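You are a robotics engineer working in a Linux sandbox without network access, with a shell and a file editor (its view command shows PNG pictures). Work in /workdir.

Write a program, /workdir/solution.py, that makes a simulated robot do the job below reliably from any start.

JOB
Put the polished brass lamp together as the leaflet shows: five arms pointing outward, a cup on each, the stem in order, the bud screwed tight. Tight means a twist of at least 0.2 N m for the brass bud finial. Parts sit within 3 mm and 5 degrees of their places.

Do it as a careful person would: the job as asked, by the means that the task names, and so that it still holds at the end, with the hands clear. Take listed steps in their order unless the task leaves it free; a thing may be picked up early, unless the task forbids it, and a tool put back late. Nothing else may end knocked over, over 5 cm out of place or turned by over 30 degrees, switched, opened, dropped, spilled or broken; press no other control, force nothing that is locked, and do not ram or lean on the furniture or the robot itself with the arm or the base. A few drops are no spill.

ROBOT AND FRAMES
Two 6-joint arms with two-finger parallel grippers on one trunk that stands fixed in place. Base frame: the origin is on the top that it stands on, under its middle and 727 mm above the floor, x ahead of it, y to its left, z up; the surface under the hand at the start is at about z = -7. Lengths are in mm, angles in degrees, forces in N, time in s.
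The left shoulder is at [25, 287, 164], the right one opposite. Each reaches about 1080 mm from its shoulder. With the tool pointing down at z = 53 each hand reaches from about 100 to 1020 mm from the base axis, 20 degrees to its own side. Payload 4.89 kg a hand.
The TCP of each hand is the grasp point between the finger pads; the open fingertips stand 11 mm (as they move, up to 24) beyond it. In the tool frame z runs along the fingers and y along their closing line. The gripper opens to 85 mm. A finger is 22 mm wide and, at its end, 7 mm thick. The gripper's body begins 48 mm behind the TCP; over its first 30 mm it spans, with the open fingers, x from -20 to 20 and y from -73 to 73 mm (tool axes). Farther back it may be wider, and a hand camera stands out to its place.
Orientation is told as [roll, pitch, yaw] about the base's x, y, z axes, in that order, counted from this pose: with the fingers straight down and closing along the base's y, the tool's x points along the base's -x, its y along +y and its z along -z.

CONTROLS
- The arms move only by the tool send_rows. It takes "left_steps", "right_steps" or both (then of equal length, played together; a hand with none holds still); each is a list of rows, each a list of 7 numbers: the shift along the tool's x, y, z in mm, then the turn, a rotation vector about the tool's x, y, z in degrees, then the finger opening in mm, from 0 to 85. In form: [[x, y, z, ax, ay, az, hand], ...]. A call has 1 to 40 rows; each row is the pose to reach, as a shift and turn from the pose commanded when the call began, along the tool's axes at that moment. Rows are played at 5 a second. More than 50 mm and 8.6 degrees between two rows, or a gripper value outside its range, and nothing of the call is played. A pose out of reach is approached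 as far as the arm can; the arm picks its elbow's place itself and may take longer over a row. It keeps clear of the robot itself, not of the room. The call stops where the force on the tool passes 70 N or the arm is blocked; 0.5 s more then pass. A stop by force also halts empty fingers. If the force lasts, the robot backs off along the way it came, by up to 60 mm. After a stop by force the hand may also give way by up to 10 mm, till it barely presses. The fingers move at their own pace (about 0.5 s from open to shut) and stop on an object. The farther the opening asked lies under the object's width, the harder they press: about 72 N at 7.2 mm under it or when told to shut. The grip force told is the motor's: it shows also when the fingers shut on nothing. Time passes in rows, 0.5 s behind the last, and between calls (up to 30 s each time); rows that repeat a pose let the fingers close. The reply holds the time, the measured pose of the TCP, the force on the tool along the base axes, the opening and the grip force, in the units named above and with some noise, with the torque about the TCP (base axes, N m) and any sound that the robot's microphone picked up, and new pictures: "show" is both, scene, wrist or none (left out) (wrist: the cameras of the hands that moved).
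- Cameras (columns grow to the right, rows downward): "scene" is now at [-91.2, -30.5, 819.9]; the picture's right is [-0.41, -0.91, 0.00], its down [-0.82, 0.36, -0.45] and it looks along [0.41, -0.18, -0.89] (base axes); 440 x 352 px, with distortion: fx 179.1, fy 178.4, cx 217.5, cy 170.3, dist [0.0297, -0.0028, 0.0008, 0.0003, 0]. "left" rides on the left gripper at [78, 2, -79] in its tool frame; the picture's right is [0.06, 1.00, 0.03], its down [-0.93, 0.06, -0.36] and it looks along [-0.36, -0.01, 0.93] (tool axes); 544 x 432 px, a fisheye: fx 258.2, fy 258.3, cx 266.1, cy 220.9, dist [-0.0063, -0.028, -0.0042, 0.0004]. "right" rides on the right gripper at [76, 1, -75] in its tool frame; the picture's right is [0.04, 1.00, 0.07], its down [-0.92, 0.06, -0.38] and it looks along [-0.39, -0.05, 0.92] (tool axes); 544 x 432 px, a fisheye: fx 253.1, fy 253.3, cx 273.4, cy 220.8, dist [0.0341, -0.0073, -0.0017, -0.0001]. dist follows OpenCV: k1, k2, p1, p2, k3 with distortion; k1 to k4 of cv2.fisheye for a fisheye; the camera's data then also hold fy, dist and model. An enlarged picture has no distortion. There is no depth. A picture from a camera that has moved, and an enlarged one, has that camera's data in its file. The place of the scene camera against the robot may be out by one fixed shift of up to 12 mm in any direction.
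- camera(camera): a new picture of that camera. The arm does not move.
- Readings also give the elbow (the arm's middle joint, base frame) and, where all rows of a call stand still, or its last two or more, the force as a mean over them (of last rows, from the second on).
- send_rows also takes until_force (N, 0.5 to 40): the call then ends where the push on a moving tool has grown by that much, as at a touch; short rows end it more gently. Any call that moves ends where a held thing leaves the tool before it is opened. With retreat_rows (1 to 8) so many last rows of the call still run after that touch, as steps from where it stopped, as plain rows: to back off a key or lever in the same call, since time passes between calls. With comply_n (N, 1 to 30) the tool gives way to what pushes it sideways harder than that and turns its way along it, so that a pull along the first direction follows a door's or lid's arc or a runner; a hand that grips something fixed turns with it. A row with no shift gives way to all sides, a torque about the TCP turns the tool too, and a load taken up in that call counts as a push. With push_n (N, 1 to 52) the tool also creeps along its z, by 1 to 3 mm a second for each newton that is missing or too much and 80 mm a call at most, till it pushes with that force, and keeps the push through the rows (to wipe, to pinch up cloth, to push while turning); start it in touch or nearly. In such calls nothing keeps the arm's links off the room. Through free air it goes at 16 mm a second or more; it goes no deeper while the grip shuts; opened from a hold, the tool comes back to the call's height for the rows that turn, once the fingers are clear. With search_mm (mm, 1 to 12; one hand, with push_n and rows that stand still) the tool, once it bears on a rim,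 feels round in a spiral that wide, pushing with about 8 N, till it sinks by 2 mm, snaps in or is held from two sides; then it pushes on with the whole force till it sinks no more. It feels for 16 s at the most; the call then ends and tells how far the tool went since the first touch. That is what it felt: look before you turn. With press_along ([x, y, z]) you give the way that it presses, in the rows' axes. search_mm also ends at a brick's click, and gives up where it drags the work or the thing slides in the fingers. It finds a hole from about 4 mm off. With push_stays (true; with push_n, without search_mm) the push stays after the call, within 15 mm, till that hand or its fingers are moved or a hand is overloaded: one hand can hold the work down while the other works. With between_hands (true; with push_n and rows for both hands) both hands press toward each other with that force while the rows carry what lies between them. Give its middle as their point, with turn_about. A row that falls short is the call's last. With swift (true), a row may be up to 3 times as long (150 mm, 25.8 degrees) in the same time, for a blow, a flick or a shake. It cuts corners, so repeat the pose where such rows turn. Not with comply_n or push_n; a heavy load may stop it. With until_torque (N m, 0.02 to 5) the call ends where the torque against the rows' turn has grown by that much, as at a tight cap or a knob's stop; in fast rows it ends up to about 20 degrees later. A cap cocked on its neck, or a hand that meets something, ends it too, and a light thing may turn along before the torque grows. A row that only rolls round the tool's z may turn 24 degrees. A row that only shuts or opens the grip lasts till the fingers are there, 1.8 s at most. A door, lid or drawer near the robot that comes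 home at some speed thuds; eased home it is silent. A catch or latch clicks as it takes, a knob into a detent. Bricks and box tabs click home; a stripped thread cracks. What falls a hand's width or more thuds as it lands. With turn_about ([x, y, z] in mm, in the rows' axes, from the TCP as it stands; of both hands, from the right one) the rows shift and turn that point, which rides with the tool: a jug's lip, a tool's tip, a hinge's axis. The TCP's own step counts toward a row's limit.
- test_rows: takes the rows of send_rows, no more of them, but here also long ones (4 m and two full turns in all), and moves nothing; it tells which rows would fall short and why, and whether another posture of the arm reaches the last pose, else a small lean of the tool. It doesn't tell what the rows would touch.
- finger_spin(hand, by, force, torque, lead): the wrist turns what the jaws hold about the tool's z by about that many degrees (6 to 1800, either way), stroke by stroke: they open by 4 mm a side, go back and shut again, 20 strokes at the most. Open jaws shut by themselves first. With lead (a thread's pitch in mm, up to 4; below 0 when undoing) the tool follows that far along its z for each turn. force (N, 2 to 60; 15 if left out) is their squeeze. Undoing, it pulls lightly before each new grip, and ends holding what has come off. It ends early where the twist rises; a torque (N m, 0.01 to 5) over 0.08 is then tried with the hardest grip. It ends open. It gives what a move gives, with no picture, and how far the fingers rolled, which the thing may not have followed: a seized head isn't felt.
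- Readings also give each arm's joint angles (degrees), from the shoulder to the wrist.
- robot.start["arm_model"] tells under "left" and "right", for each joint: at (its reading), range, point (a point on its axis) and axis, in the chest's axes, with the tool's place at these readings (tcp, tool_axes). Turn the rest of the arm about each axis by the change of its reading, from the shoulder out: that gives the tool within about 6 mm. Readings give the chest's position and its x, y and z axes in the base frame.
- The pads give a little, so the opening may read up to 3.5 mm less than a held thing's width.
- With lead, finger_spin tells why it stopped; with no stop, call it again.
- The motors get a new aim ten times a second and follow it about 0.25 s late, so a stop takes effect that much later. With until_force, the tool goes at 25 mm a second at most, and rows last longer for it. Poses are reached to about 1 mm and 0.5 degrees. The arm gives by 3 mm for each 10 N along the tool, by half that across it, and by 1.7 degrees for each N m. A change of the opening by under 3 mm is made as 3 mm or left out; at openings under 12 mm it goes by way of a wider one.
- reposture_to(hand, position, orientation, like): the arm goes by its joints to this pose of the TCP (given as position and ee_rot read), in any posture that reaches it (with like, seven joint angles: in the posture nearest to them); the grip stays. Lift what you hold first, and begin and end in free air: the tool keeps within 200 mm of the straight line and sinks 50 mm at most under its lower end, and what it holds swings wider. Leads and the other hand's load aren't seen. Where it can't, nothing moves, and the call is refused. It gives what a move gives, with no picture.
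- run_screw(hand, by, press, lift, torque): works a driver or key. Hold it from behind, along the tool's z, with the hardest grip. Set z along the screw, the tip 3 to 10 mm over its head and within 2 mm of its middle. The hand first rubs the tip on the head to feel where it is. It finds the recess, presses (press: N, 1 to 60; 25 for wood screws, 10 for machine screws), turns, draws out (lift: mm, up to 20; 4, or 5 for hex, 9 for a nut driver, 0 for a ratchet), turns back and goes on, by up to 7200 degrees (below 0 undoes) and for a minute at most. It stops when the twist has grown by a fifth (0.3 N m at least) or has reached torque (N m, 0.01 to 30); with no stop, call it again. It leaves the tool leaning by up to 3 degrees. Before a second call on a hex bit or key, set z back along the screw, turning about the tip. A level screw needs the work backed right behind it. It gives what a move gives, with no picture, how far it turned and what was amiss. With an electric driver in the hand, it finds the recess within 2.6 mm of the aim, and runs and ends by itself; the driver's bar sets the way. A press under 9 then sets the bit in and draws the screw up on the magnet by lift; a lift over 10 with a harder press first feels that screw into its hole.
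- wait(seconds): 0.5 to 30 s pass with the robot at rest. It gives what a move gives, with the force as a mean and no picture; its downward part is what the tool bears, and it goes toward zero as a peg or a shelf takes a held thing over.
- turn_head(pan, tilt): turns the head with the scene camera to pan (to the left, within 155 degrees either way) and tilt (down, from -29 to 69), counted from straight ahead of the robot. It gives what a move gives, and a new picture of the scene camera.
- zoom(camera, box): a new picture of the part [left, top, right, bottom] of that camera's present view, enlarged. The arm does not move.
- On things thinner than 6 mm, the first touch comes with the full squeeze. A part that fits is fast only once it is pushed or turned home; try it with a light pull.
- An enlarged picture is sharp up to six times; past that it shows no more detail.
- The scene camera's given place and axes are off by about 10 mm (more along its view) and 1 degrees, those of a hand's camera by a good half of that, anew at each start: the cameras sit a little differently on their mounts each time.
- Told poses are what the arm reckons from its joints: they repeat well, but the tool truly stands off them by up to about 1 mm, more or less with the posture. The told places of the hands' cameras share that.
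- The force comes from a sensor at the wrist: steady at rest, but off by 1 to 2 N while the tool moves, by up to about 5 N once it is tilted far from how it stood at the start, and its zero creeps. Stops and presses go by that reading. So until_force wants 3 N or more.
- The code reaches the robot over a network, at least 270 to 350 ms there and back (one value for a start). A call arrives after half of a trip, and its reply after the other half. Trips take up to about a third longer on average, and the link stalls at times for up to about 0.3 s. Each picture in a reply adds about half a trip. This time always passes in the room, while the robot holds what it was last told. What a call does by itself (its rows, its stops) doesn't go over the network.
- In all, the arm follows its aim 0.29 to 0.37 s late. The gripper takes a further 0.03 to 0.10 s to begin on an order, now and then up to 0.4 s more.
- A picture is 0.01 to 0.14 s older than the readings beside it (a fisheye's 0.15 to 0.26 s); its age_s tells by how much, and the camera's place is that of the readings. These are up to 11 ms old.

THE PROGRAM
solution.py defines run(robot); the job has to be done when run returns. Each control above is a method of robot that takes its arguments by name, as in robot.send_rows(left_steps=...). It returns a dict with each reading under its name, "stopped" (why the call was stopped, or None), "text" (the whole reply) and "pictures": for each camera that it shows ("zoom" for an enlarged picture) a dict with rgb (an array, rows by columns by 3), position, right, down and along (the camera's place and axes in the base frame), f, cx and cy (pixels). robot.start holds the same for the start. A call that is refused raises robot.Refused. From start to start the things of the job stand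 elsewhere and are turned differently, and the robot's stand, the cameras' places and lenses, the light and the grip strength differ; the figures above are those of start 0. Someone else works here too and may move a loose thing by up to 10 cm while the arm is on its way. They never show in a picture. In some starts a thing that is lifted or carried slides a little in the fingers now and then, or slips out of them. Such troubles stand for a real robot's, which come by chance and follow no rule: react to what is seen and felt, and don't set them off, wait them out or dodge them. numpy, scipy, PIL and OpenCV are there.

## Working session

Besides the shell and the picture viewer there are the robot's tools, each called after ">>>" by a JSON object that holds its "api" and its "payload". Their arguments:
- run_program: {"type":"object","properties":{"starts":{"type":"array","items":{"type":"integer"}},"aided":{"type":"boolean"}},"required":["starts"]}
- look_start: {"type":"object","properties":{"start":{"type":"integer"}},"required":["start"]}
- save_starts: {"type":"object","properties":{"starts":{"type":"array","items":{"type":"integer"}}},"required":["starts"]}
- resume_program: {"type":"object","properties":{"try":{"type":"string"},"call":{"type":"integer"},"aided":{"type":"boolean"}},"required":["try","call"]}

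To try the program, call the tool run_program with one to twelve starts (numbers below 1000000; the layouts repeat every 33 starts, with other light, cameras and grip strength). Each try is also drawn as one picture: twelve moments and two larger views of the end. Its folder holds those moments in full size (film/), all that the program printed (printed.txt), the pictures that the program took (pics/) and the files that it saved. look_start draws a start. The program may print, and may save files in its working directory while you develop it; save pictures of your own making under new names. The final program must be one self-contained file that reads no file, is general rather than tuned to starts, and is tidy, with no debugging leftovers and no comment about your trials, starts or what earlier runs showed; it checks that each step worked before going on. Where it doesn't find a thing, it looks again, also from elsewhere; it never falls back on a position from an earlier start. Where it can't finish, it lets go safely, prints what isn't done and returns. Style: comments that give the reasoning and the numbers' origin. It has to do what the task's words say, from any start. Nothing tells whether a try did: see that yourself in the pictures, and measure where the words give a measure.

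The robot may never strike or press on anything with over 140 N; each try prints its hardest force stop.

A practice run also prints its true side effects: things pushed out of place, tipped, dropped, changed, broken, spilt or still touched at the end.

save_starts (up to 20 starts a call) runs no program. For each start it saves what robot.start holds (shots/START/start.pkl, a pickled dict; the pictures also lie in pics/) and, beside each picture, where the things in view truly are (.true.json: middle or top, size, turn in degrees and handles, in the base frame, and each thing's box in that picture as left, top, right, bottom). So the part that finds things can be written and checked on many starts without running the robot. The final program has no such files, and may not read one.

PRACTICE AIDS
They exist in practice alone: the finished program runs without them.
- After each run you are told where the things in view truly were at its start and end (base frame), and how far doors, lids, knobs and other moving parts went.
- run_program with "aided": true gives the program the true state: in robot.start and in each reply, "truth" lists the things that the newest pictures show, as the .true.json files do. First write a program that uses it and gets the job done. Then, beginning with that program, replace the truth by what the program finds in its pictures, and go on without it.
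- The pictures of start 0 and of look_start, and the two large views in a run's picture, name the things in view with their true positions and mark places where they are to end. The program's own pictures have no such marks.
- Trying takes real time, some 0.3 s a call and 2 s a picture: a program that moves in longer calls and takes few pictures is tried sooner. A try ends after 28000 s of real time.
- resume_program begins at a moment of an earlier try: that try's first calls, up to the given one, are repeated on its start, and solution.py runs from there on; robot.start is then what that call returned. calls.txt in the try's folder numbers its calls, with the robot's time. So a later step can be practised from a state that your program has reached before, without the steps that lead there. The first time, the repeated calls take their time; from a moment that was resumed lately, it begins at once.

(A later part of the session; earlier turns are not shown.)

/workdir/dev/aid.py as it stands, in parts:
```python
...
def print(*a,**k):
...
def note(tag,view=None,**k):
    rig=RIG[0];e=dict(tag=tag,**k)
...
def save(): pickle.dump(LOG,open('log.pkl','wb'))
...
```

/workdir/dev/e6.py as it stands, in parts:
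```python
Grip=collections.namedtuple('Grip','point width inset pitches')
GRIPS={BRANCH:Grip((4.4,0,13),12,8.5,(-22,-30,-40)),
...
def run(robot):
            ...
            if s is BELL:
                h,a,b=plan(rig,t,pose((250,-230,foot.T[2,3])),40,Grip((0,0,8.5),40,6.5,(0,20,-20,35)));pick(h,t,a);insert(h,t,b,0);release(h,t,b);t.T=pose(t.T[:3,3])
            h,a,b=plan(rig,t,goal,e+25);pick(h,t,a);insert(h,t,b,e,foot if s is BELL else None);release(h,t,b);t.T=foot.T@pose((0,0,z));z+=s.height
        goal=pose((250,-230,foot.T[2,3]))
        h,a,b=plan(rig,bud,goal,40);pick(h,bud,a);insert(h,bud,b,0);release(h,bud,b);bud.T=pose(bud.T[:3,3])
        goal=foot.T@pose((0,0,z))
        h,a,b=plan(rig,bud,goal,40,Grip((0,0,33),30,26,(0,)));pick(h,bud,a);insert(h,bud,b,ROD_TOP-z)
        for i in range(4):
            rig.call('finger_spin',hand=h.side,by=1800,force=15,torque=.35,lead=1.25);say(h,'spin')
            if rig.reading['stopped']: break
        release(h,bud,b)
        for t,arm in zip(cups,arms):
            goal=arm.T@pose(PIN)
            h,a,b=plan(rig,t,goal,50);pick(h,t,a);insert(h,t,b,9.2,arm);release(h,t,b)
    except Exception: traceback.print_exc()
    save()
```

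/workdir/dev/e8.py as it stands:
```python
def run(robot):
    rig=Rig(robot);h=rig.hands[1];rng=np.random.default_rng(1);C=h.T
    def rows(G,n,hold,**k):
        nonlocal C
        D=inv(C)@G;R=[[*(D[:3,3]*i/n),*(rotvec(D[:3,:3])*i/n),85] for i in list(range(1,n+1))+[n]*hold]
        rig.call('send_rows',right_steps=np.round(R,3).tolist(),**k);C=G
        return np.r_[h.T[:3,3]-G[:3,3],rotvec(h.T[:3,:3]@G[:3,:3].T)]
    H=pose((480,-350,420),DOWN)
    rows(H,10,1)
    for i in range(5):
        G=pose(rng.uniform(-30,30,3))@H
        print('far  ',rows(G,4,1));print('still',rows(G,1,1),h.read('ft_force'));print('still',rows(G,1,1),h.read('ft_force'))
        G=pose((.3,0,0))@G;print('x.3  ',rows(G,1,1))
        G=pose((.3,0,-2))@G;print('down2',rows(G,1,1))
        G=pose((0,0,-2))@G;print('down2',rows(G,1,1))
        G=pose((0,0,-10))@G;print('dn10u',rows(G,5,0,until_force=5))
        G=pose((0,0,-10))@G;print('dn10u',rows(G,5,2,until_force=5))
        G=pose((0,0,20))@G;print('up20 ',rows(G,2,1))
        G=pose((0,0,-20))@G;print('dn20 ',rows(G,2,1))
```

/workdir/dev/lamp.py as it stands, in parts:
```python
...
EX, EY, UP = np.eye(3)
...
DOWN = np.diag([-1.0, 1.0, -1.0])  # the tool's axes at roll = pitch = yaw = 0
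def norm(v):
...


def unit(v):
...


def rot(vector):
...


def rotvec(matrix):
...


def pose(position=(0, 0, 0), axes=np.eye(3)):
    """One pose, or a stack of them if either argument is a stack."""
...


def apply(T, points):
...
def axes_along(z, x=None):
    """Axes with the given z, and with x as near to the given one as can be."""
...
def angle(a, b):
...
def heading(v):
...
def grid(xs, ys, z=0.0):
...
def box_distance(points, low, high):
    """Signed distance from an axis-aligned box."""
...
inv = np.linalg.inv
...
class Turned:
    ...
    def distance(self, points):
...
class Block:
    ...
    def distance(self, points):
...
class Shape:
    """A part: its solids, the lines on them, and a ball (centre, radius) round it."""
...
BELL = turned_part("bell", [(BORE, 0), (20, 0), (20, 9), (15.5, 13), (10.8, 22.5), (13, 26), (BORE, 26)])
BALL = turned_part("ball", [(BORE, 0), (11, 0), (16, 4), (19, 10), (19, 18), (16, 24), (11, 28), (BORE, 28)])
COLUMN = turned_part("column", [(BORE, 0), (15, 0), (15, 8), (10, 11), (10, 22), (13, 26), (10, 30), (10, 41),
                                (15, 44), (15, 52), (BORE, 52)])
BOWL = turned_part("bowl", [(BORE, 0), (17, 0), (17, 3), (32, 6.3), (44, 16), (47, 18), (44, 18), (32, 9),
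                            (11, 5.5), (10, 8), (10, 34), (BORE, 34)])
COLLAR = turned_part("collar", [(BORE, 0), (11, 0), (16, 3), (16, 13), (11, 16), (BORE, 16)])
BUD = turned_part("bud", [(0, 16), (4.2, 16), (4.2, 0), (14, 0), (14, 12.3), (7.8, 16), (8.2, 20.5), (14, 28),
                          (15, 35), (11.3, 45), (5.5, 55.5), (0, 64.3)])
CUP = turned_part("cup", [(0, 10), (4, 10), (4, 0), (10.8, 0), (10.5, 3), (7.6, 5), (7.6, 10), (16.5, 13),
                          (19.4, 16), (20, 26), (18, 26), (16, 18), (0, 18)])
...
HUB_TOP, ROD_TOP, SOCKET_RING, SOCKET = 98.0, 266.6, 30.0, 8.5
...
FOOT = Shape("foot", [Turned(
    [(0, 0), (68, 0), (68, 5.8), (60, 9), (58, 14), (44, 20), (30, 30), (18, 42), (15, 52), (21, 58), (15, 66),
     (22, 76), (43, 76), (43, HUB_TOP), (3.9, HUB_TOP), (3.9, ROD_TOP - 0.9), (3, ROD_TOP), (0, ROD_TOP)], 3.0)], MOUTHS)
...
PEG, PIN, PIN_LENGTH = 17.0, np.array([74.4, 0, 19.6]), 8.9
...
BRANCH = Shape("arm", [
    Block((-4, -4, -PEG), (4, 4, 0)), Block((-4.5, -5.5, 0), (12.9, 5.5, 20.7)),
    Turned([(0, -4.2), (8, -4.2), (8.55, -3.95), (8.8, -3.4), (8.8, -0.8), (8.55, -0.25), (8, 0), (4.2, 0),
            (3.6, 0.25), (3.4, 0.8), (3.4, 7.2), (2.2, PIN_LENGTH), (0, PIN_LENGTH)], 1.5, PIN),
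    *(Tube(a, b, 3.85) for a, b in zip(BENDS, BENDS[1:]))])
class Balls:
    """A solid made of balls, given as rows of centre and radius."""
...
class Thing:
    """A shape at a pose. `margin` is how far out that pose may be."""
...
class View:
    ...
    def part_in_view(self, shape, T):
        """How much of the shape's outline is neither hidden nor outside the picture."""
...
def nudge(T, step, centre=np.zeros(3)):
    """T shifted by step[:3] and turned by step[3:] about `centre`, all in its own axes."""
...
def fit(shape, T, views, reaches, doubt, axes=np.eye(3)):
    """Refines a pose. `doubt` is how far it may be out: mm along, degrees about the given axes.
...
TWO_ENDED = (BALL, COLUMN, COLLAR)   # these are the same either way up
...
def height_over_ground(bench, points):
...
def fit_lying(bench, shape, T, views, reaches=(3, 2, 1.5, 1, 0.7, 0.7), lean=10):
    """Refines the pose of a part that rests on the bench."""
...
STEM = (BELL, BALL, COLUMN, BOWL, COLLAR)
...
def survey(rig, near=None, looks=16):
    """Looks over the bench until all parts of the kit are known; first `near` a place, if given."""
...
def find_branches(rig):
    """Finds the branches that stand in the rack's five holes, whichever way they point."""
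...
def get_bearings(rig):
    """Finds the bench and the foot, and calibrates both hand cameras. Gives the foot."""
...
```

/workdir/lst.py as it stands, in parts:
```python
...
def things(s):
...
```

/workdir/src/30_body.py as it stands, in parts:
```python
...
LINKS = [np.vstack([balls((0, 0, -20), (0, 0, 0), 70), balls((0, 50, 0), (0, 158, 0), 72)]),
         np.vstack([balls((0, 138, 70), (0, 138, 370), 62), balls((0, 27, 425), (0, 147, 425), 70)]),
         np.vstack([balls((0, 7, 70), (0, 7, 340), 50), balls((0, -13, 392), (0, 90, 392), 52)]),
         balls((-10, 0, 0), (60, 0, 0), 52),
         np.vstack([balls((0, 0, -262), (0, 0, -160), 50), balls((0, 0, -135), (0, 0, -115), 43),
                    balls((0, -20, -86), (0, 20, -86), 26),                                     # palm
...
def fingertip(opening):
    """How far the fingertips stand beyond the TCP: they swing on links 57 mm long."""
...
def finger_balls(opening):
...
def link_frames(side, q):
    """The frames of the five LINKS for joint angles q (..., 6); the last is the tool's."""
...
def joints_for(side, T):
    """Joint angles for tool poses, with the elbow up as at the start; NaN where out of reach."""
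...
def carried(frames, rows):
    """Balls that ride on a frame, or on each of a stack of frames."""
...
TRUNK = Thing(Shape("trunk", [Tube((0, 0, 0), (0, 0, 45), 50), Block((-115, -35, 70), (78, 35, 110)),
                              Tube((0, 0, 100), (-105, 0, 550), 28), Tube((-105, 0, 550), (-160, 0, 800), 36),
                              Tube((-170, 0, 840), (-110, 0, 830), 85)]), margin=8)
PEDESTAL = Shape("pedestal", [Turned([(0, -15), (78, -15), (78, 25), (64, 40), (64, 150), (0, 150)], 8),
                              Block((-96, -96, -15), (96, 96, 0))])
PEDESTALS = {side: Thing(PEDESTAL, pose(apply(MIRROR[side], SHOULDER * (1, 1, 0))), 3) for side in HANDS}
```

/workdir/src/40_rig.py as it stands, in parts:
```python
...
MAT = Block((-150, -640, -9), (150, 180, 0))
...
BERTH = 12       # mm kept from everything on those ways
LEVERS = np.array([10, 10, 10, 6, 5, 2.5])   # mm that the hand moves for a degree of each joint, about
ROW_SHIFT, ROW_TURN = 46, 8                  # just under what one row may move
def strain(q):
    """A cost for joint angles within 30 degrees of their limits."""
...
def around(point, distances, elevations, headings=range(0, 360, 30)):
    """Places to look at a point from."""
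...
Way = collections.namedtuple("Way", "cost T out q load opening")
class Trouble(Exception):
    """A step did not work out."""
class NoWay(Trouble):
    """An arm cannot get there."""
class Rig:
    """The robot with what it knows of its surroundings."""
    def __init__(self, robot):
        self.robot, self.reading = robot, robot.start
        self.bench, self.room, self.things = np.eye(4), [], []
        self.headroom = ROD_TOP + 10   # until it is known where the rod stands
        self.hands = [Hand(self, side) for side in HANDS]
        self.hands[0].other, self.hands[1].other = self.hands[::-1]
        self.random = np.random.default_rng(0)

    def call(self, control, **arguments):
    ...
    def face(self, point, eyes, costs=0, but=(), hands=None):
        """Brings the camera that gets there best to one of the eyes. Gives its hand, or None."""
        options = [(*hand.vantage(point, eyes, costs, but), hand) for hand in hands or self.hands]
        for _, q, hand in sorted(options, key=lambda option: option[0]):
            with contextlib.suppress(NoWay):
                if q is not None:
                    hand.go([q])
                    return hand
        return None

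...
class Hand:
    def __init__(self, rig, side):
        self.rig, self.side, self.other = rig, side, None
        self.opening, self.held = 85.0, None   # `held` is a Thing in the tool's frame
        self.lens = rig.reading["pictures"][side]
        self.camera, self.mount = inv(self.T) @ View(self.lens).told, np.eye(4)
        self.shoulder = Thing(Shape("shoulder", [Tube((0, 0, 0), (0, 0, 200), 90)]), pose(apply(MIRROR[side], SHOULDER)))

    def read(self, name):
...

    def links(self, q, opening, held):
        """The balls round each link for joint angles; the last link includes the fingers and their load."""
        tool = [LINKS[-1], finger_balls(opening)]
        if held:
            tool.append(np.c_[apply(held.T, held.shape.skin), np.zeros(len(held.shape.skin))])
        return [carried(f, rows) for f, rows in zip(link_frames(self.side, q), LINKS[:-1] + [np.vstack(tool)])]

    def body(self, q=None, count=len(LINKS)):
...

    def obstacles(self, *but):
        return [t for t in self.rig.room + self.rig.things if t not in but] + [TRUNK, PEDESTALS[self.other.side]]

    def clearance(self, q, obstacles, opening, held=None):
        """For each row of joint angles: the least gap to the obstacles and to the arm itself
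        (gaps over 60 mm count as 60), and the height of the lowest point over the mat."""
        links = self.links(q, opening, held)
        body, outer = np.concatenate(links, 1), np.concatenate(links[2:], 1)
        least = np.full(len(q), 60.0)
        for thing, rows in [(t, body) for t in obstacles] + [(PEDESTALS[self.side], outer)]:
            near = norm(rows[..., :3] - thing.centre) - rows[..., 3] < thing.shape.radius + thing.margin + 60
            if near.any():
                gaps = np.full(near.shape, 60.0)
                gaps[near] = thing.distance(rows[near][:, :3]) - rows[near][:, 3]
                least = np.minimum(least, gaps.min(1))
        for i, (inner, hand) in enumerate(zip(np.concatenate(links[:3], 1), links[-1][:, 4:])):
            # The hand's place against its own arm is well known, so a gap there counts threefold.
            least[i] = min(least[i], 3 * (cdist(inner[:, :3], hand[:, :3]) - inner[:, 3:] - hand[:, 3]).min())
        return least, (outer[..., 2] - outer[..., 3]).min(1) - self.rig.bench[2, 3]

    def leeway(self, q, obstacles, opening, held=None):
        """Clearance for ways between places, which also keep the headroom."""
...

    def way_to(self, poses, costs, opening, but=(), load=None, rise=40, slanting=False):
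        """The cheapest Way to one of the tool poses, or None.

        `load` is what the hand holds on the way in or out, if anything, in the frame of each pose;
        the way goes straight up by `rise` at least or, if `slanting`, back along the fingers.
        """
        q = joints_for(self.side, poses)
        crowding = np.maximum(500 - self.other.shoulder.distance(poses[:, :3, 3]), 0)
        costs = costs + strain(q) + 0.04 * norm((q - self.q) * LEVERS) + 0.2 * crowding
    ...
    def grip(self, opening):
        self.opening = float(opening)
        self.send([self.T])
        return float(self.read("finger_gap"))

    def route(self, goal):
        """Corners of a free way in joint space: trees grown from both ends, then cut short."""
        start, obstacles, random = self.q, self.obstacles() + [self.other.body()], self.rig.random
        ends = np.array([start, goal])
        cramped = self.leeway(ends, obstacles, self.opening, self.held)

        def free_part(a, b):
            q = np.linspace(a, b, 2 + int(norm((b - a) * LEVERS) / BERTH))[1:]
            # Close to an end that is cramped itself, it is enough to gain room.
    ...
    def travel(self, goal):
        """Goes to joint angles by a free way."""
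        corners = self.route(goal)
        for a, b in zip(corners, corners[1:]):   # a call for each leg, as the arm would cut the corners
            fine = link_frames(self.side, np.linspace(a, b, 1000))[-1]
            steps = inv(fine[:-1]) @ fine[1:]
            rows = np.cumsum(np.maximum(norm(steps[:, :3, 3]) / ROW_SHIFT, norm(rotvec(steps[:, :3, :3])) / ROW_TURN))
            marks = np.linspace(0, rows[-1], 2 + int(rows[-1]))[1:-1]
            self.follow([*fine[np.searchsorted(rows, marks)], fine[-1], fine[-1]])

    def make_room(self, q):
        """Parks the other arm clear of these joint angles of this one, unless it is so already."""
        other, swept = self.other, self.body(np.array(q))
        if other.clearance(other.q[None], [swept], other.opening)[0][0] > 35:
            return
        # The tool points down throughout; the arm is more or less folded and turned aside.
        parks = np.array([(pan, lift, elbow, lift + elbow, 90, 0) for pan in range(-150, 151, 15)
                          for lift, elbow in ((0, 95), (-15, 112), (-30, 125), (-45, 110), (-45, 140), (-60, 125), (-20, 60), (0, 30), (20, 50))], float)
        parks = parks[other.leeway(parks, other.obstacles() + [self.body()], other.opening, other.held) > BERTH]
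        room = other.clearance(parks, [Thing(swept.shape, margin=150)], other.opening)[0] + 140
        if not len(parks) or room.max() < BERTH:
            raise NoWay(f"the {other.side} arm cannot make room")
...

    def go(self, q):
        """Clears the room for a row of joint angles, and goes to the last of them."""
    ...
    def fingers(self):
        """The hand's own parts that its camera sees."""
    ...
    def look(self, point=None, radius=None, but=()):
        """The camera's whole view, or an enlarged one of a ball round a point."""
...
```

```bash
cd /workdir && for r in runs/013*; do grep " branch " $r/notes.txt | sed -E 's/.*(t[0-9.]+) h.*off=\[(.*)\] share=/\2 \1 /' | tr '\n' '|'; echo; done; python3 - <<'E'
p='src/30_body.py';s=open(p).read()
s=s.replace('''(0, 150)], 8),
                              Block((-96, -96, -15), (96, 96, 0))])''','''(0, 150)], 8)])''');open(p,'w').write(s)
p='src/40_rig.py';s=open(p).read()
a=s.index('    def way_to(');b=s.index('    def route(')
s=s[:a]+'''    def way_to(self, poses, costs, opening, loads, rise, berth, part=None):
        """The cheapest Way to one of the tool poses that keeps `berth` mm from all but the ground, or None.

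        `loads` are the part in the frame of each pose. The way leads straight up, by `rise` at least;
        if it is to pick up a `part`, it may lead back along the fingers instead.
        """
        q = joints_for(self.side, poses)
        crowding = np.maximum(450 - self.other.shoulder.distance(poses[:, :3, 3] - 200 * poses[:, :3, 2]), 0)
        costs = costs + strain(q) + 0.03 * norm((q - self.q) * LEVERS) + 0.3 * crowding \\
            + self.rig.random.uniform(0, self.rig.whim, len(q))
        order = np.argsort(costs)[:np.isfinite(costs).sum()]
        if not len(order):
            return None
        ground = self.rig.room[:2 if part and part.shape is BRANCH else 1]   # the table, and the rack
        others = self.obstacles(part, *ground) + [self.other.shoulder]
        order = order[self.clearance(q[order], ground, opening)[0] > 0.3]
        lengths, best = np.r_[0:30:7.5, 30:rise + 200:15], None
        for i, slant in itertools.product(order, range(2 if part else 1)):
            if best and costs[i] + 30 * slant >= best.cost or self.clearance(q[[i]], others, opening)[0] < berth:
                continue
            out = -poses[i, :3, 2] if slant else UP
            line = joints_for(self.side, pose(np.outer(lengths, out)) @ poses[i])
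            line = line[:np.argmax(np.r_[np.isnan(line[:, 0]), True])]
            room = self.leeway(line, self.obstacles() + [self.other.shoulder], opening, loads[i])
            free = np.flatnonzero((room > BERTH) & (lengths[:len(line)] >= rise))
            if not len(free):
                continue
            line = line[:free[0] + 1]
            least = self.clearance(line, others, opening)[0].min()
            if part:   # it may start in touch with a neighbour, but must not be lifted into anything
                least = min(least, 3 * self.clearance(line, others, opening, loads[i])[0].min() + 6)
            cost = costs[i] + 30 * slant + 1.5 * max(12 - least, 0) ** 2
            if least > berth and (not best or cost < best.cost):
                best = Way(cost, poses[i], lengths[free[0]] * out, line, loads[i], opening)
        return best

    # --- Moving

    def send(self, poses, **options):
        """Plays tool poses as rows. Gives why it was stopped, or None."""
        for first in range(0, len(poses), 40):
            steps = inv(self.aim) @ np.array(poses[first:first + 40])
            rows = np.c_[steps[:, :3, 3], rotvec(steps[:, :3, :3]), np.full(len(steps), self.opening)]
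            stopped = self.rig.call("send_rows", **{f"{self.side}_steps": rows.round(3).tolist()})["stopped"]
            self.aim = self.T if stopped else self.aim @ steps[-1]
            if self.held and (self.read("finger_gap") < 3 or "left the tool" in (stopped or "")):
                name, self.rig.lost_at, self.held = self.held.shape.name, self.T[:3, 3], None
                raise Trouble(f"the {name} slipped out of the fingers")
            if stopped:
                return stopped
        return None

    def follow(self, poses):
        """Plays poses that are expected to touch nothing, and checks the arrival."""
        stopped = self.send([*poses, poses[-1]])   # the arm lags by about a row
        if stopped:
            raise Trouble(f"the {self.side} arm was {stopped}")
        # Rows count from the commanded pose, which is not told. The tool sticks up to 0.5 mm off
        # it, so a reading corrects the reckoning only in part, unless the two are far apart.
        off = inv(self.aim) @ self.T
        off = np.r_[off[:3, 3], rotvec(off[:3, :3])]
        self.aim = self.T if norm(off) > 1.5 else nudge(self.aim, 0.25 * off)
        if norm(off) > 15:
            raise Trouble(f"the {self.side} arm fell short")

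    def straight(self, goal, step, start=None):
        """Poses on the straight way to a goal, at most `step` mm apart."""
        start = self.aim if start is None else start
        way = inv(start) @ goal
        shift, turn = way[:3, 3], rotvec(way[:3, :3])
        share = np.linspace(0, 1, 2 + int(max(norm(shift) / step, norm(turn) / ROW_TURN)))[1:, None]
        return list(start @ pose(share * shift, rot(share * turn)))

    def move(self, goal, step=30):
        self.follow(self.straight(goal, step))

    def feel(self, poses, force):
        """Plays poses on a straight line until the tool meets so many newtons. Gives the mm left to go."""
        goal, along = poses[-1], unit(poses[-1][:3, 3] - self.aim[:3, 3])
        stopped = self.send(poses, until_force=force)
        short = (goal - self.T)[:3, 3] @ along
        if "as much as was asked" in (stopped or ""):   # the commanded pose then stays on the line
            self.aim = pose(-short * along) @ goal
        return short

    def grip(self, opening):
        self.opening = float(opening)
        self.send([self.aim])
        return float(self.read("finger_gap"))

'''+s[b:]
s=s.replace("self.follow([*fine[np.searchsorted(rows, marks)], fine[-1], fine[-1]])","self.follow([*fine[np.searchsorted(rows, marks)], fine[-1]])")
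s=s.replace('''        self.opening, self.held = 85.0, None   # `held` is a Thing in the tool's frame
''','''        self.aim, self.opening = self.T, 85.0   # as last commanded
        self.held = None                        # a Thing in the tool's frame
''')
s=s.replace('''        self.random = np.random.default_rng(0)
''','''        self.workers = list(self.hands)   # a hand whose camera cannot be calibrated only makes room
        self.random, self.whim = np.random.default_rng(0), 0   # `whim` shuffles the costs, to try a step another way
        self.lost_at = None               # where a part went missing
''').replace("for hand in hands or self.hands]","for hand in hands or self.workers]")
a=s.index('    def links(self');b=s.index('    def obstacles(self')
s=s[:a]+'''    def links(self, q, opening, load):
        """The balls round each link for joint angles. The last link has the fingers, and any balls in `load`."""
        tool = np.vstack([LINKS[-1], finger_balls(opening), *load])
        return [carried(f, rows) for f, rows in zip(link_frames(self.side, q), LINKS[:-1] + [tool])]

    def body(self, q=None, count=len(LINKS)):
        """So many links of this arm as an obstacle, as it stands or at all the given joint angles."""
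        load = [np.r_[self.held.centre, self.held.shape.radius]] if self.held else []
        links = self.links(self.q if q is None else q, self.opening, load)[:count]
        return Thing(Shape("robot arm", [Balls(np.concatenate(links, -2).reshape(-1, 4))]), margin=8)

'''+s[b:]
s=s.replace('''        links = self.links(q, opening, held)
''','''        if held:
            opening = max(opening, float(self.read("finger_gap")) * (held is self.held))
        links = self.links(q, opening, [np.pad(apply(held.T, held.shape.skin), ((0, 0), (0, 1)))] if held else [])
''')
s=s.replace("self.body(np.array(q))","self.body(np.array([q[0], q[len(q) // 2], q[-1]]))")
open(p,'w').write(s)
E
cat > src/60_work.py <<'E'

# ----------------------------------------------------------------------------
# Handling the parts.
# ----------------------------------------------------------------------------

# Where a part is held: a `point` on its axis where it is `width` wide, `inset` mm from the fingertips.
# A pitch leans the hand off the part's axis, with the camera high if positive. `pitches` are those
# that keep the palm off the rod and the fingers off the parts below, the best first.
Grip = collections.namedtuple("Grip", "point width inset pitches")
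GRIPS = {BRANCH: Grip((4.4, 0, 13), 12, 8.5, (-22, -30, -16, -40, 50)),
         BELL: Grip((0, 0, 8.5), 40, 5.5, (-38, -44, 58)),
         BALL: Grip((0, 0, 14), 38, 8, (-38, -44, 58)),
         COLUMN: Grip((0, 0, 48), 30, 8.5, (0, -20, 20, -40, 45, -50)),
         BOWL: Grip((0, 0, 26), 20, 9, (0, -15, 15)),
         COLLAR: Grip((0, 0, 10), 32, 7, (0, -15, 15, -30, 30)),
         BUD: Grip((0, 0, 33), 30, 10, (0,)),
         CUP: Grip((0, 0, 22), 40, 8.5, (0, -15, 15, -30, 30, -45, 45))}
ANY_PITCH = (0, -15, 15, -30, 30, -45, 45, -55, 55)
FINE = (3, 2, 1.5, 1, 1, 0.7, 0.7)   # mm; how far each round of a fit looks for edges

# Where to try next if a part stands flat on a rim. Chamfers catch from about 1.2 mm off.
PECKS = [radius * rot(turn * UP) @ EX for radius, count in ((1.6, 6), (3.2, 10))
         for turn in np.linspace(0, 360, count, endpoint=False)]

Plan = collections.namedtuple("Plan", "cost hand part take")


def grasps(shape, T, pitch):
    """Tool poses that hold a part with this pitch, from all sides that it may be held from."""
    grip = GRIPS[shape]
    turns = [180 * (pitch < 0)] if shape is BRANCH else heading(T[2]) + np.arange(0, 360, 15)
    axes = T[:3, :3] @ rot(np.outer(turns, UP)) @ rot(pitch * EY) @ DOWN
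    # Leaning pads take the part near their lower corner, which keeps that corner off the ground.
    across = np.clip(-2 * axes[:, 2, 0], -1, 1) * (11 - grip.inset)
    return pose(apply(T, grip.point), axes) @ pose(-np.outer(across, EX) - (fingertip(grip.width) - grip.inset) * UP)


def way_to_take(hand, part, pitch, berth):
    """The best Way to pick a part up with this pitch, or None."""
    shape, ends = part.shape, [part.T]
    if shape in TWO_ENDED:
        ends.append(nudge(part.T, np.r_[0, 0, 0, 180 * EX], shape.centre))
    pairs = [(tool, Thing(shape, inv(tool) @ T)) for T in ends for tool in grasps(shape, T, pitch)]
    poses = np.array([tool for tool, _ in pairs])
    costs = 200 * np.abs(poses[:, 2, 1]) + 3 * np.maximum(angle(poses[:, :3, 2], -UP) - 45, 0)   # level jaws are best
    return hand.way_to(poses, costs, GRIPS[shape].width + 12, [load for _, load in pairs], 40, berth, part)


def way_to_put(hand, load, goal, rise):
    """The best Way to bring a load to a pose, turned anyhow about the vertical unless it is a branch, or None."""
    turns = [0] if load.shape is BRANCH else np.arange(0, 360, 12)
    poses = pose(goal[:3, 3], rot(np.outer(turns, UP)) @ goal[:3, :3]) @ inv(load.T)
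    return hand.way_to(poses, 0, GRIPS[load.shape].width + 9, [load] * len(poses), rise, 0.3)


def plan_move(rig, parts, goal, rise, pitches, berth):
    """The best Plan for a hand to pick up one of the parts so that it can bring it to the goal, or None."""
    best = None
    for (rank, pitch), hand in itertools.product(enumerate(pitches), rig.workers):
        if best and best.cost < 150 + 100 * rank:   # good enough
            if hand is rig.workers[0]:
                break
        takes = [(take, part) for part in parts if (take := way_to_take(hand, part, pitch, berth))]
        if takes:
            take, part = min(takes, key=lambda pair: pair[0].cost)
            with rig.without(part):
                put = way_to_put(hand, take.load, goal, rise)
            if put and (not best or take.cost + put.cost + 10 * rank < best.cost):
                best = Plan(take.cost + put.cost + 10 * rank, hand, part, take)
    return best


def look_again(hand, part):
    """Measures a loose part anew. Tells whether it still lies as was thought; forgets it if it is gone."""
    rig, shape, before = hand.rig, part.shape, apply(part.T, part.shape.skin)
    for attempt in range(3):
        if attempt:
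            eyes = around(part.centre, [240], [50, 65])
            hand = rig.face(part.centre, eyes, rig.random.uniform(0, 150, len(eyes)), [part])
            if not hand:
                break
        view = hand.look(part.centre, shape.radius + 25, [part])
        if shape is BRANCH:
            T, support = fit(shape, part.T, [view], FINE, (2, 2, 0.1, 2, 2, 2))
        else:
            T, support = fit_lying(rig.bench, shape, part.T, [view], lean=5 * (1 < angle(part.axis, UP) < 179))
        note("again", view, best=(shape.name, T), moved=apply(T, shape.centre) - part.centre, share=share(support), in_view=view.part_in_view(shape, T))
        if share(support) > (0.45 if shape is BRANCH else 0.62):
            part.T = T
            return not attempt and norm(apply(T, shape.skin) - before).max() < 4
        if view.part_in_view(shape, part.T) > 0.7 and attempt:
            break
    rig.things.remove(part)
    rig.lost_at = part.centre
    raise Trouble(f"the {shape.name} is no longer where it was seen")


def pick(plan):
    """Picks a part up and lifts it clear."""
    _, hand, part, take = plan
    rig, shape, out = hand.rig, part.shape, unit(take.out)
    note("pick", None, side=hand.side, part=shape.name, T=take.T, out=take.out, cost=plan.cost)
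    grasp = inv(part.T) @ take.T
    hand.opening = take.opening
    hand.go(take.q)
    if not look_again(hand, part):
        if norm((part.T @ grasp - take.T)[:3, 3]) > 4 or angle((part.T @ grasp)[:3, 2], take.T[:3, 2]) > 6:
            raise Trouble(f"the {shape.name} lies otherwise than was thought")
        hand.go(take.q)
    tool = part.T @ grasp
    hand.move(pose(35 * out) @ tool)
    if hand.feel(hand.straight(tool, 5), 7) > 2.5:
        raise Trouble(f"the fingers met something over the {shape.name}")
    load = Thing(shape, inv(hand.T) @ tool @ take.load.T)
    gap = hand.grip(0)
    note("gripped", None, gap=gap, F=hand.read("ft_force"))
    if abs(gap - GRIPS[shape].width) > 3:
        hand.grip(take.opening)
        raise Trouble(f"the fingers shut to {gap:.0f} mm, which is not the {shape.name}'s width")
    rig.things.remove(part)
    hand.held = load
    hand.move(pose(22 * out) @ hand.aim, 8)
    hand.move(pose(take.out) @ tool)


def measure_held(hand):
    """Measures how the part sits in the fingers. Gives how far that is from what was thought, in mm."""
    held, tool = hand.held, hand.T
    shape, thought = held.shape, tool @ held.T
    view = hand.look(apply(thought, shape.centre), shape.radius + 8, [held])
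    doubt = (1, 0.5, 1, 1, 3, 1)   # the pads leave it free only along them, and about the closing line
    T, support = fit(shape, thought, [view], FINE[1:], doubt, tool[:3, :3])
    note("held", view, best=(shape.name, T), moved=(apply(T, shape.centre) - apply(thought, shape.centre)) @ tool[:3, :3], turn=rotvec(T[:3, :3] @ thought[:3, :3].T) @ tool[:3, :3], share=share(support), gap=hand.read("finger_gap"))
    before, held.T = apply(held.T, shape.skin), inv(tool) @ T
    return norm(apply(held.T, shape.skin) - before).max()


def bring(hand, goal, rise):
    """Carries the held part to over a goal, and measures it there. Gives the Way down."""
    for _ in range(3):
        put = way_to_put(hand, hand.held, goal, rise)
        if not put:
            raise NoWay(f"the {hand.held.shape.name} cannot be put there as it is held")
        hand.go(put.q)
        if measure_held(hand) < 2.5:
            return put
    raise Trouble(f"the {hand.held.shape.name} keeps sliding in the fingers")


def tool_for(hand, goal):
    """The tool pose, near the present one, that has the held part at the goal."""
    now = hand.aim @ hand.held.T
    if hand.held.shape is not BRANCH:
        goal = pose(goal[:3, 3], axes_along(goal[:3, 2], now[:3, 0]))
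    return goal @ inv(hand.held.T)


def let_go(hand, put):
    """Opens the fingers and lifts them clear. Gives the part as it was left."""
    part, hand.held = Thing(hand.held.shape, hand.T @ hand.held.T), None
    hand.rig.things.append(part)
    hand.grip(put.opening)
    hand.move(pose(put.out) @ hand.aim, 20)
    return part


def set_down(hand, goal):
    """Stands the held part on the bench."""
    put = bring(hand, goal, 40)
    tool = tool_for(hand, goal)
    hand.move(pose(20 * UP) @ tool)
    if hand.feel(hand.straight(pose(-1.5 * UP) @ tool, 3), 5) > 5:
        raise Trouble(f"the {hand.held.shape.name} met something over the bench")
    let_go(hand, put).T = pose(goal[:3, 3])


def free_spots(rig):
    """Yields poses on the bench with room all round, the roomiest and handiest first."""
    plan = grid(np.arange(-110, 291, 20), np.arange(-760, 301, 20)).reshape(-1, 3)
    plan = plan[np.abs(box_distance(plan[:, :2], MAT.low[:2], MAT.high[:2])) >= 40]
    spots = apply(rig.bench, plan)
    spots[:, 2] -= height_over_ground(rig.bench, spots)
    room = np.min([t.distance(spots + z * UP) for t in rig.room[1:] + rig.things + [TRUNK] for z in (15, 100)], 0)
    stretch = np.abs([norm(spots - hand.shoulder.T[:3, 3]) - 560 for hand in rig.workers])
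    costs = 3 * np.maximum(110 - room, 0) + 0.3 * stretch.mean(0) + rig.random.uniform(0, rig.whim, len(spots))
    costs[room < 55] = np.inf
    for _ in range(10):
        if np.isfinite(costs).any():
            spot = spots[costs.argmin()]
            costs[norm(spots - spot) < 80] = np.inf
            yield pose(spot)


def shift(rig, part, berth, wanted=lambda moved: True):
    """Stands a part upright on a free spot where it is `wanted`. Tells whether there was a way to."""
    if not any(way_to_take(hand, part, pitch, berth) for pitch in ANY_PITCH for hand in rig.workers):
        return False
    with rig.without(part):
        spots = list(free_spots(rig))
    for spot in spots:
        plan = plan_move(rig, [part], spot, 40, ANY_PITCH, berth)
        with rig.without(part):
            good = plan and wanted(Thing(part.shape, spot))
        if good:
            pick(plan)
            set_down(plan.hand, spot)
            return True
    return False


def fetch(lamp, shape, goal, rise):
    """Gets a part of this shape into a hand, held so that it can go to the goal. Gives that hand.

    A part that cannot be taken so where it lies is first stood on a free spot;
    if it cannot be taken at all, its neighbours are.
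    """
    rig = lamp.rig
    for berth in (3, 3, 3, 3, 1, 1, 1):
        def direct(*parts):
            return plan_move(rig, parts, goal, rise, GRIPS[shape].pitches, berth)

        if not lamp.loose(shape):
            survey(rig, rig.lost_at)
        parts = lamp.loose(shape)
        if not parts:
            raise Trouble(f"no loose {shape.name} can be found")
        if plan := direct(*parts):
            pick(plan)
            return plan.hand
        if not any(shift(rig, part, berth, direct) for part in parts):
            neighbours = sorted(lamp.loose(*STEM, BUD, CUP), key=lambda t: t.distance(parts[0].centre))
            any(shift(rig, t, berth) for t in neighbours if t not in parts and t.distance(parts[0].centre) < 70)
    raise Trouble(f"the {shape.name} cannot be got at")


def lower_onto(hand, seat, entry):
    """Lowers the held part to its seat; its guide (socket, rod or pin) begins `entry` mm higher.

    Where it meets the rim, it is lifted and tried a little aside: sliding it
    about on the rim would drag the lamp, which moves at about 5 N.
    """
    home, up, offset, pecks = tool_for(hand, seat), seat[:3, 2], np.zeros(3), iter(PECKS)

    def over(height):
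        return pose(offset + height * up) @ home

    height = entry + 4
    hand.move(over(height), 20)
    free = hand.read("ft_force")
    for _ in range(len(PECKS)):
        inside = over(max(height - 9, 0))
        height = hand.feel(hand.straight(inside, 1.5) + hand.straight(over(-1.5), 4, inside), 6) - 1.5
        push = (hand.read("ft_force") - free) * (1, 1, 0)
        note("peck", None, height=height, entry=entry, offset=offset, F=hand.read("ft_force") - free, at=(hand.T - over(height))[:2, 3])
        if height < 2.5:
            return
        if norm(push) > 0.8:   # a chamfer or the guide's flank shows the way
            offset = offset + 0.6 * unit(push)
        elif height > entry - 3:
            offset = next(pecks)
        height += 2.5
        hand.move(pose(2.5 * up) @ hand.aim)
        hand.move(over(height))
    raise Trouble(f"the {hand.held.shape.name} does not go down to its seat")


# ----------------------------------------------------------------------------
# The lamp.
# ----------------------------------------------------------------------------

SAG = 1.2        # degrees that a branch droops, by the play of its peg
BELL_DROP = 22   # mm; the branches keep the fingers from going lower, so the bell slides the rest
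THREAD = 6.8     # mm that the bud stands over its seat before it is turned
LEAD = 1.25      # mm a turn: an M8 thread
TIGHT = 0.35     # N m: well over the 0.2 asked for


class Lamp:
    """The foot and the parts that are on it, in the order that they were put on."""

    STEPS = 5 * [BRANCH] + [*STEM, BUD] + 5 * [CUP]   # as the leaflet numbers them

    def __init__(self, rig, foot):
        self.rig, self.foot, self.parts = rig, foot, []

    def loose(self, *shapes):
        return [t for t in self.rig.things if t.shape in shapes and t not in self.parts]

    def seat(self, step):
        """The pose of a step's part when it is home, and how far above that its guide begins."""
        shape = self.STEPS[step]
        if shape is BRANCH:
            return self.foot.T @ pose(axes=rot(72 * step * UP)) @ pose((SOCKET_RING, 0, HUB_TOP)), PEG
        if shape is CUP:
            return self.parts[step - self.STEPS.index(CUP)].T @ pose(PIN), PIN_LENGTH
        height = HUB_TOP + sum(below.height for below in self.STEPS[5:step])
        return self.foot.T @ pose(height * UP), ROD_TOP - height

    def measure(self, hand, step):
        """Measures the place for a step's part from where the hand is."""
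        foot = self.foot
        if self.STEPS[step] is CUP:
            branch = self.parts[step - self.STEPS.index(CUP)]
            view = hand.look(apply(branch.T, PIN - 15 * EX), 40, [branch])
            T, support = fit(BRANCH, branch.T, [view], FINE, (1.5, 1.5, 0.2, 1, 1, 2))
            note("pin", view, best=("arm", T), moved=apply(T, PIN) - apply(branch.T, PIN), share=share(support), n=len(support))
            branch.T = T
            return
        view = hand.look(apply(foot.T, 80 * UP), 80, [foot])
        T, support = fit(FOOT, foot.T, [view], FINE, (2, 2, 0.1, 0, 0, 2 * (step < 5)))
        note("lamp", view, best=("foot", T), moved=(T - foot.T)[:3, 3], share=share(support), n=len(support))
        if share(support) > 0.55:
            change = T @ inv(foot.T)
            for thing in [foot] + self.parts:
                thing.T = change @ thing.T

    def screw(self, hand):
        hand.held, part = None, Thing(BUD, hand.T @ hand.held.T)
        for _ in range(5):
            reply = self.rig.call("finger_spin", hand=hand.side, by=1800, force=15, torque=TIGHT, lead=LEAD)
            note("spin", None, z=hand.T[2, 3], text=[l for l in reply["text"].split("\n") if "rolled" in l or "strokes" in l])
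            if reply["stopped"]:
                break
        hand.aim = hand.T
        hand.held = Thing(BUD, inv(hand.T) @ pose(-THREAD * UP) @ part.T)

    def put_on(self, hand, step):
        shape, (seat, entry) = self.STEPS[step], self.seat(step)
        short = {BELL: BELL_DROP, BUD: THREAD}.get(shape, 0)
        goal, rise = seat @ pose(short * UP), entry - short + 28
        hand = hand or fetch(self, shape, goal, rise)
        put = bring(hand, goal, rise)
        self.measure(hand, step)
        seat = self.seat(step)[0]
        lower_onto(hand, seat @ pose(short * UP), entry - short)
        if shape is BUD:
            self.screw(hand)
        part = let_go(hand, put)
        part.T = seat @ pose(axes=rot(SAG * (shape is BRANCH) * EY))
        view = hand.look(part.centre, shape.radius + 15, [part])
        T, support = fit(shape, part.T, [view], FINE, (0.5, 0.5, 1, 2, 2, 2))
        note("placed", view, best=(shape.name, T), moved=(T - part.T)[:3, 3], share=share(support), n=len(support))
        self.parts.append(part)

    def build(self):
        for step in range(len(self.STEPS)):
            for attempt in range(6):
                self.rig.whim = 60 * attempt
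                try:
                    self.put_on(next((hand for hand in self.rig.hands if hand.held), None), step)
                    break
                except Trouble as trouble:
                    print(f"Step {step + 1}: {trouble}.")
                    for hand in self.rig.hands:
                        withdraw(hand)
            else:
                raise Trouble(f"the {self.STEPS[step].name} could not be put on")


def withdraw(hand):
    """Lifts a hand straight up until it is in free air, if it isn't."""
    lifts = np.arange(0, 240, 10)
    q = joints_for(hand.side, pose(np.outer(lifts, UP)) @ hand.aim)
    q = q[:np.argmax(np.r_[np.isnan(q[:, 0]), True])]
    if len(q) and (lift := lifts[np.argmax(hand.leeway(q, hand.obstacles(), hand.opening, hand.held) > BERTH / 2)]):
        with contextlib.suppress(Trouble):
            hand.feel(hand.straight(pose(lift * UP) @ hand.aim, 5), 10)
E
cat > dev/e9.py <<'E'
def run(robot):
    rig=Rig(robot);t0=time.time()
    try:
        foot=get_bearings(rig);find_branches(rig);survey(rig)
        for t in rig.things: note('final',None,name=t.shape.name,T=t.T,c=t.centre)
        Lamp(rig,foot).build();print('DONE')
    except Exception: print(traceback.format_exc())
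    print('real',time.time()-t0,'cpu',time.process_time())
    save()
E
```

```text
2.04 -0.43 -0.57 t2.1 0.629|1.99 -0.10 -0.59 t2.1 0.596|2.10 0.11 -0.73 t1.9 0.571|1.90 0.34 0.16 t3.3 0.532|2.75 0.36 -0.88 t1.9 0.557|
1.26 -2.91 -0.61 t1.9 0.613|1.11 -2.70 -0.32 t2.5 0.564|1.11 -2.94 -0.51 t2.3 0.455|1.40 -3.02 -0.46 t2.3 0.422|1.75 -3.59 -1.03 t1.8 0.462|1.34 -3.25 -0.89 t1.7 0.584|
1.41 -0.28 0.67 t4.0 0.612|1.44 0.13 0.44 t3.7 0.509|1.25 0.50 0.30 t3.6 0.486|1.27 0.68 0.40 t3.7 0.583|1.65 1.12 0.48 t3.9 0.602|
0.60 1.07 -0.76 t1.9 0.624|0.60 1.47 -0.95 t1.7 0.575|0.90 1.80 -1.01 t1.5 0.499|1.07 1.99 -0.59 t2.3 0.538|1.67 2.05 -0.94 t1.9 0.505|
1.79 0.34 -0.02 t3.1 0.682|1.82 0.56 0.07 t3.4 0.629|1.97 0.27 -0.24 t2.9 0.671|1.89 0.61 -0.39 t2.8 0.708|1.54 0.44 0.07 t3.4 0.692|
0.56 2.87 -0.69 t1.8 0.654|0.13 3.98 0.02 t3.1 0.67|0.24 4.57 -0.73 t1.9 0.554|0.56 5.14 -0.61 t2.1 0.548|0.66 5.50 -0.65 t2.2 0.554|
```

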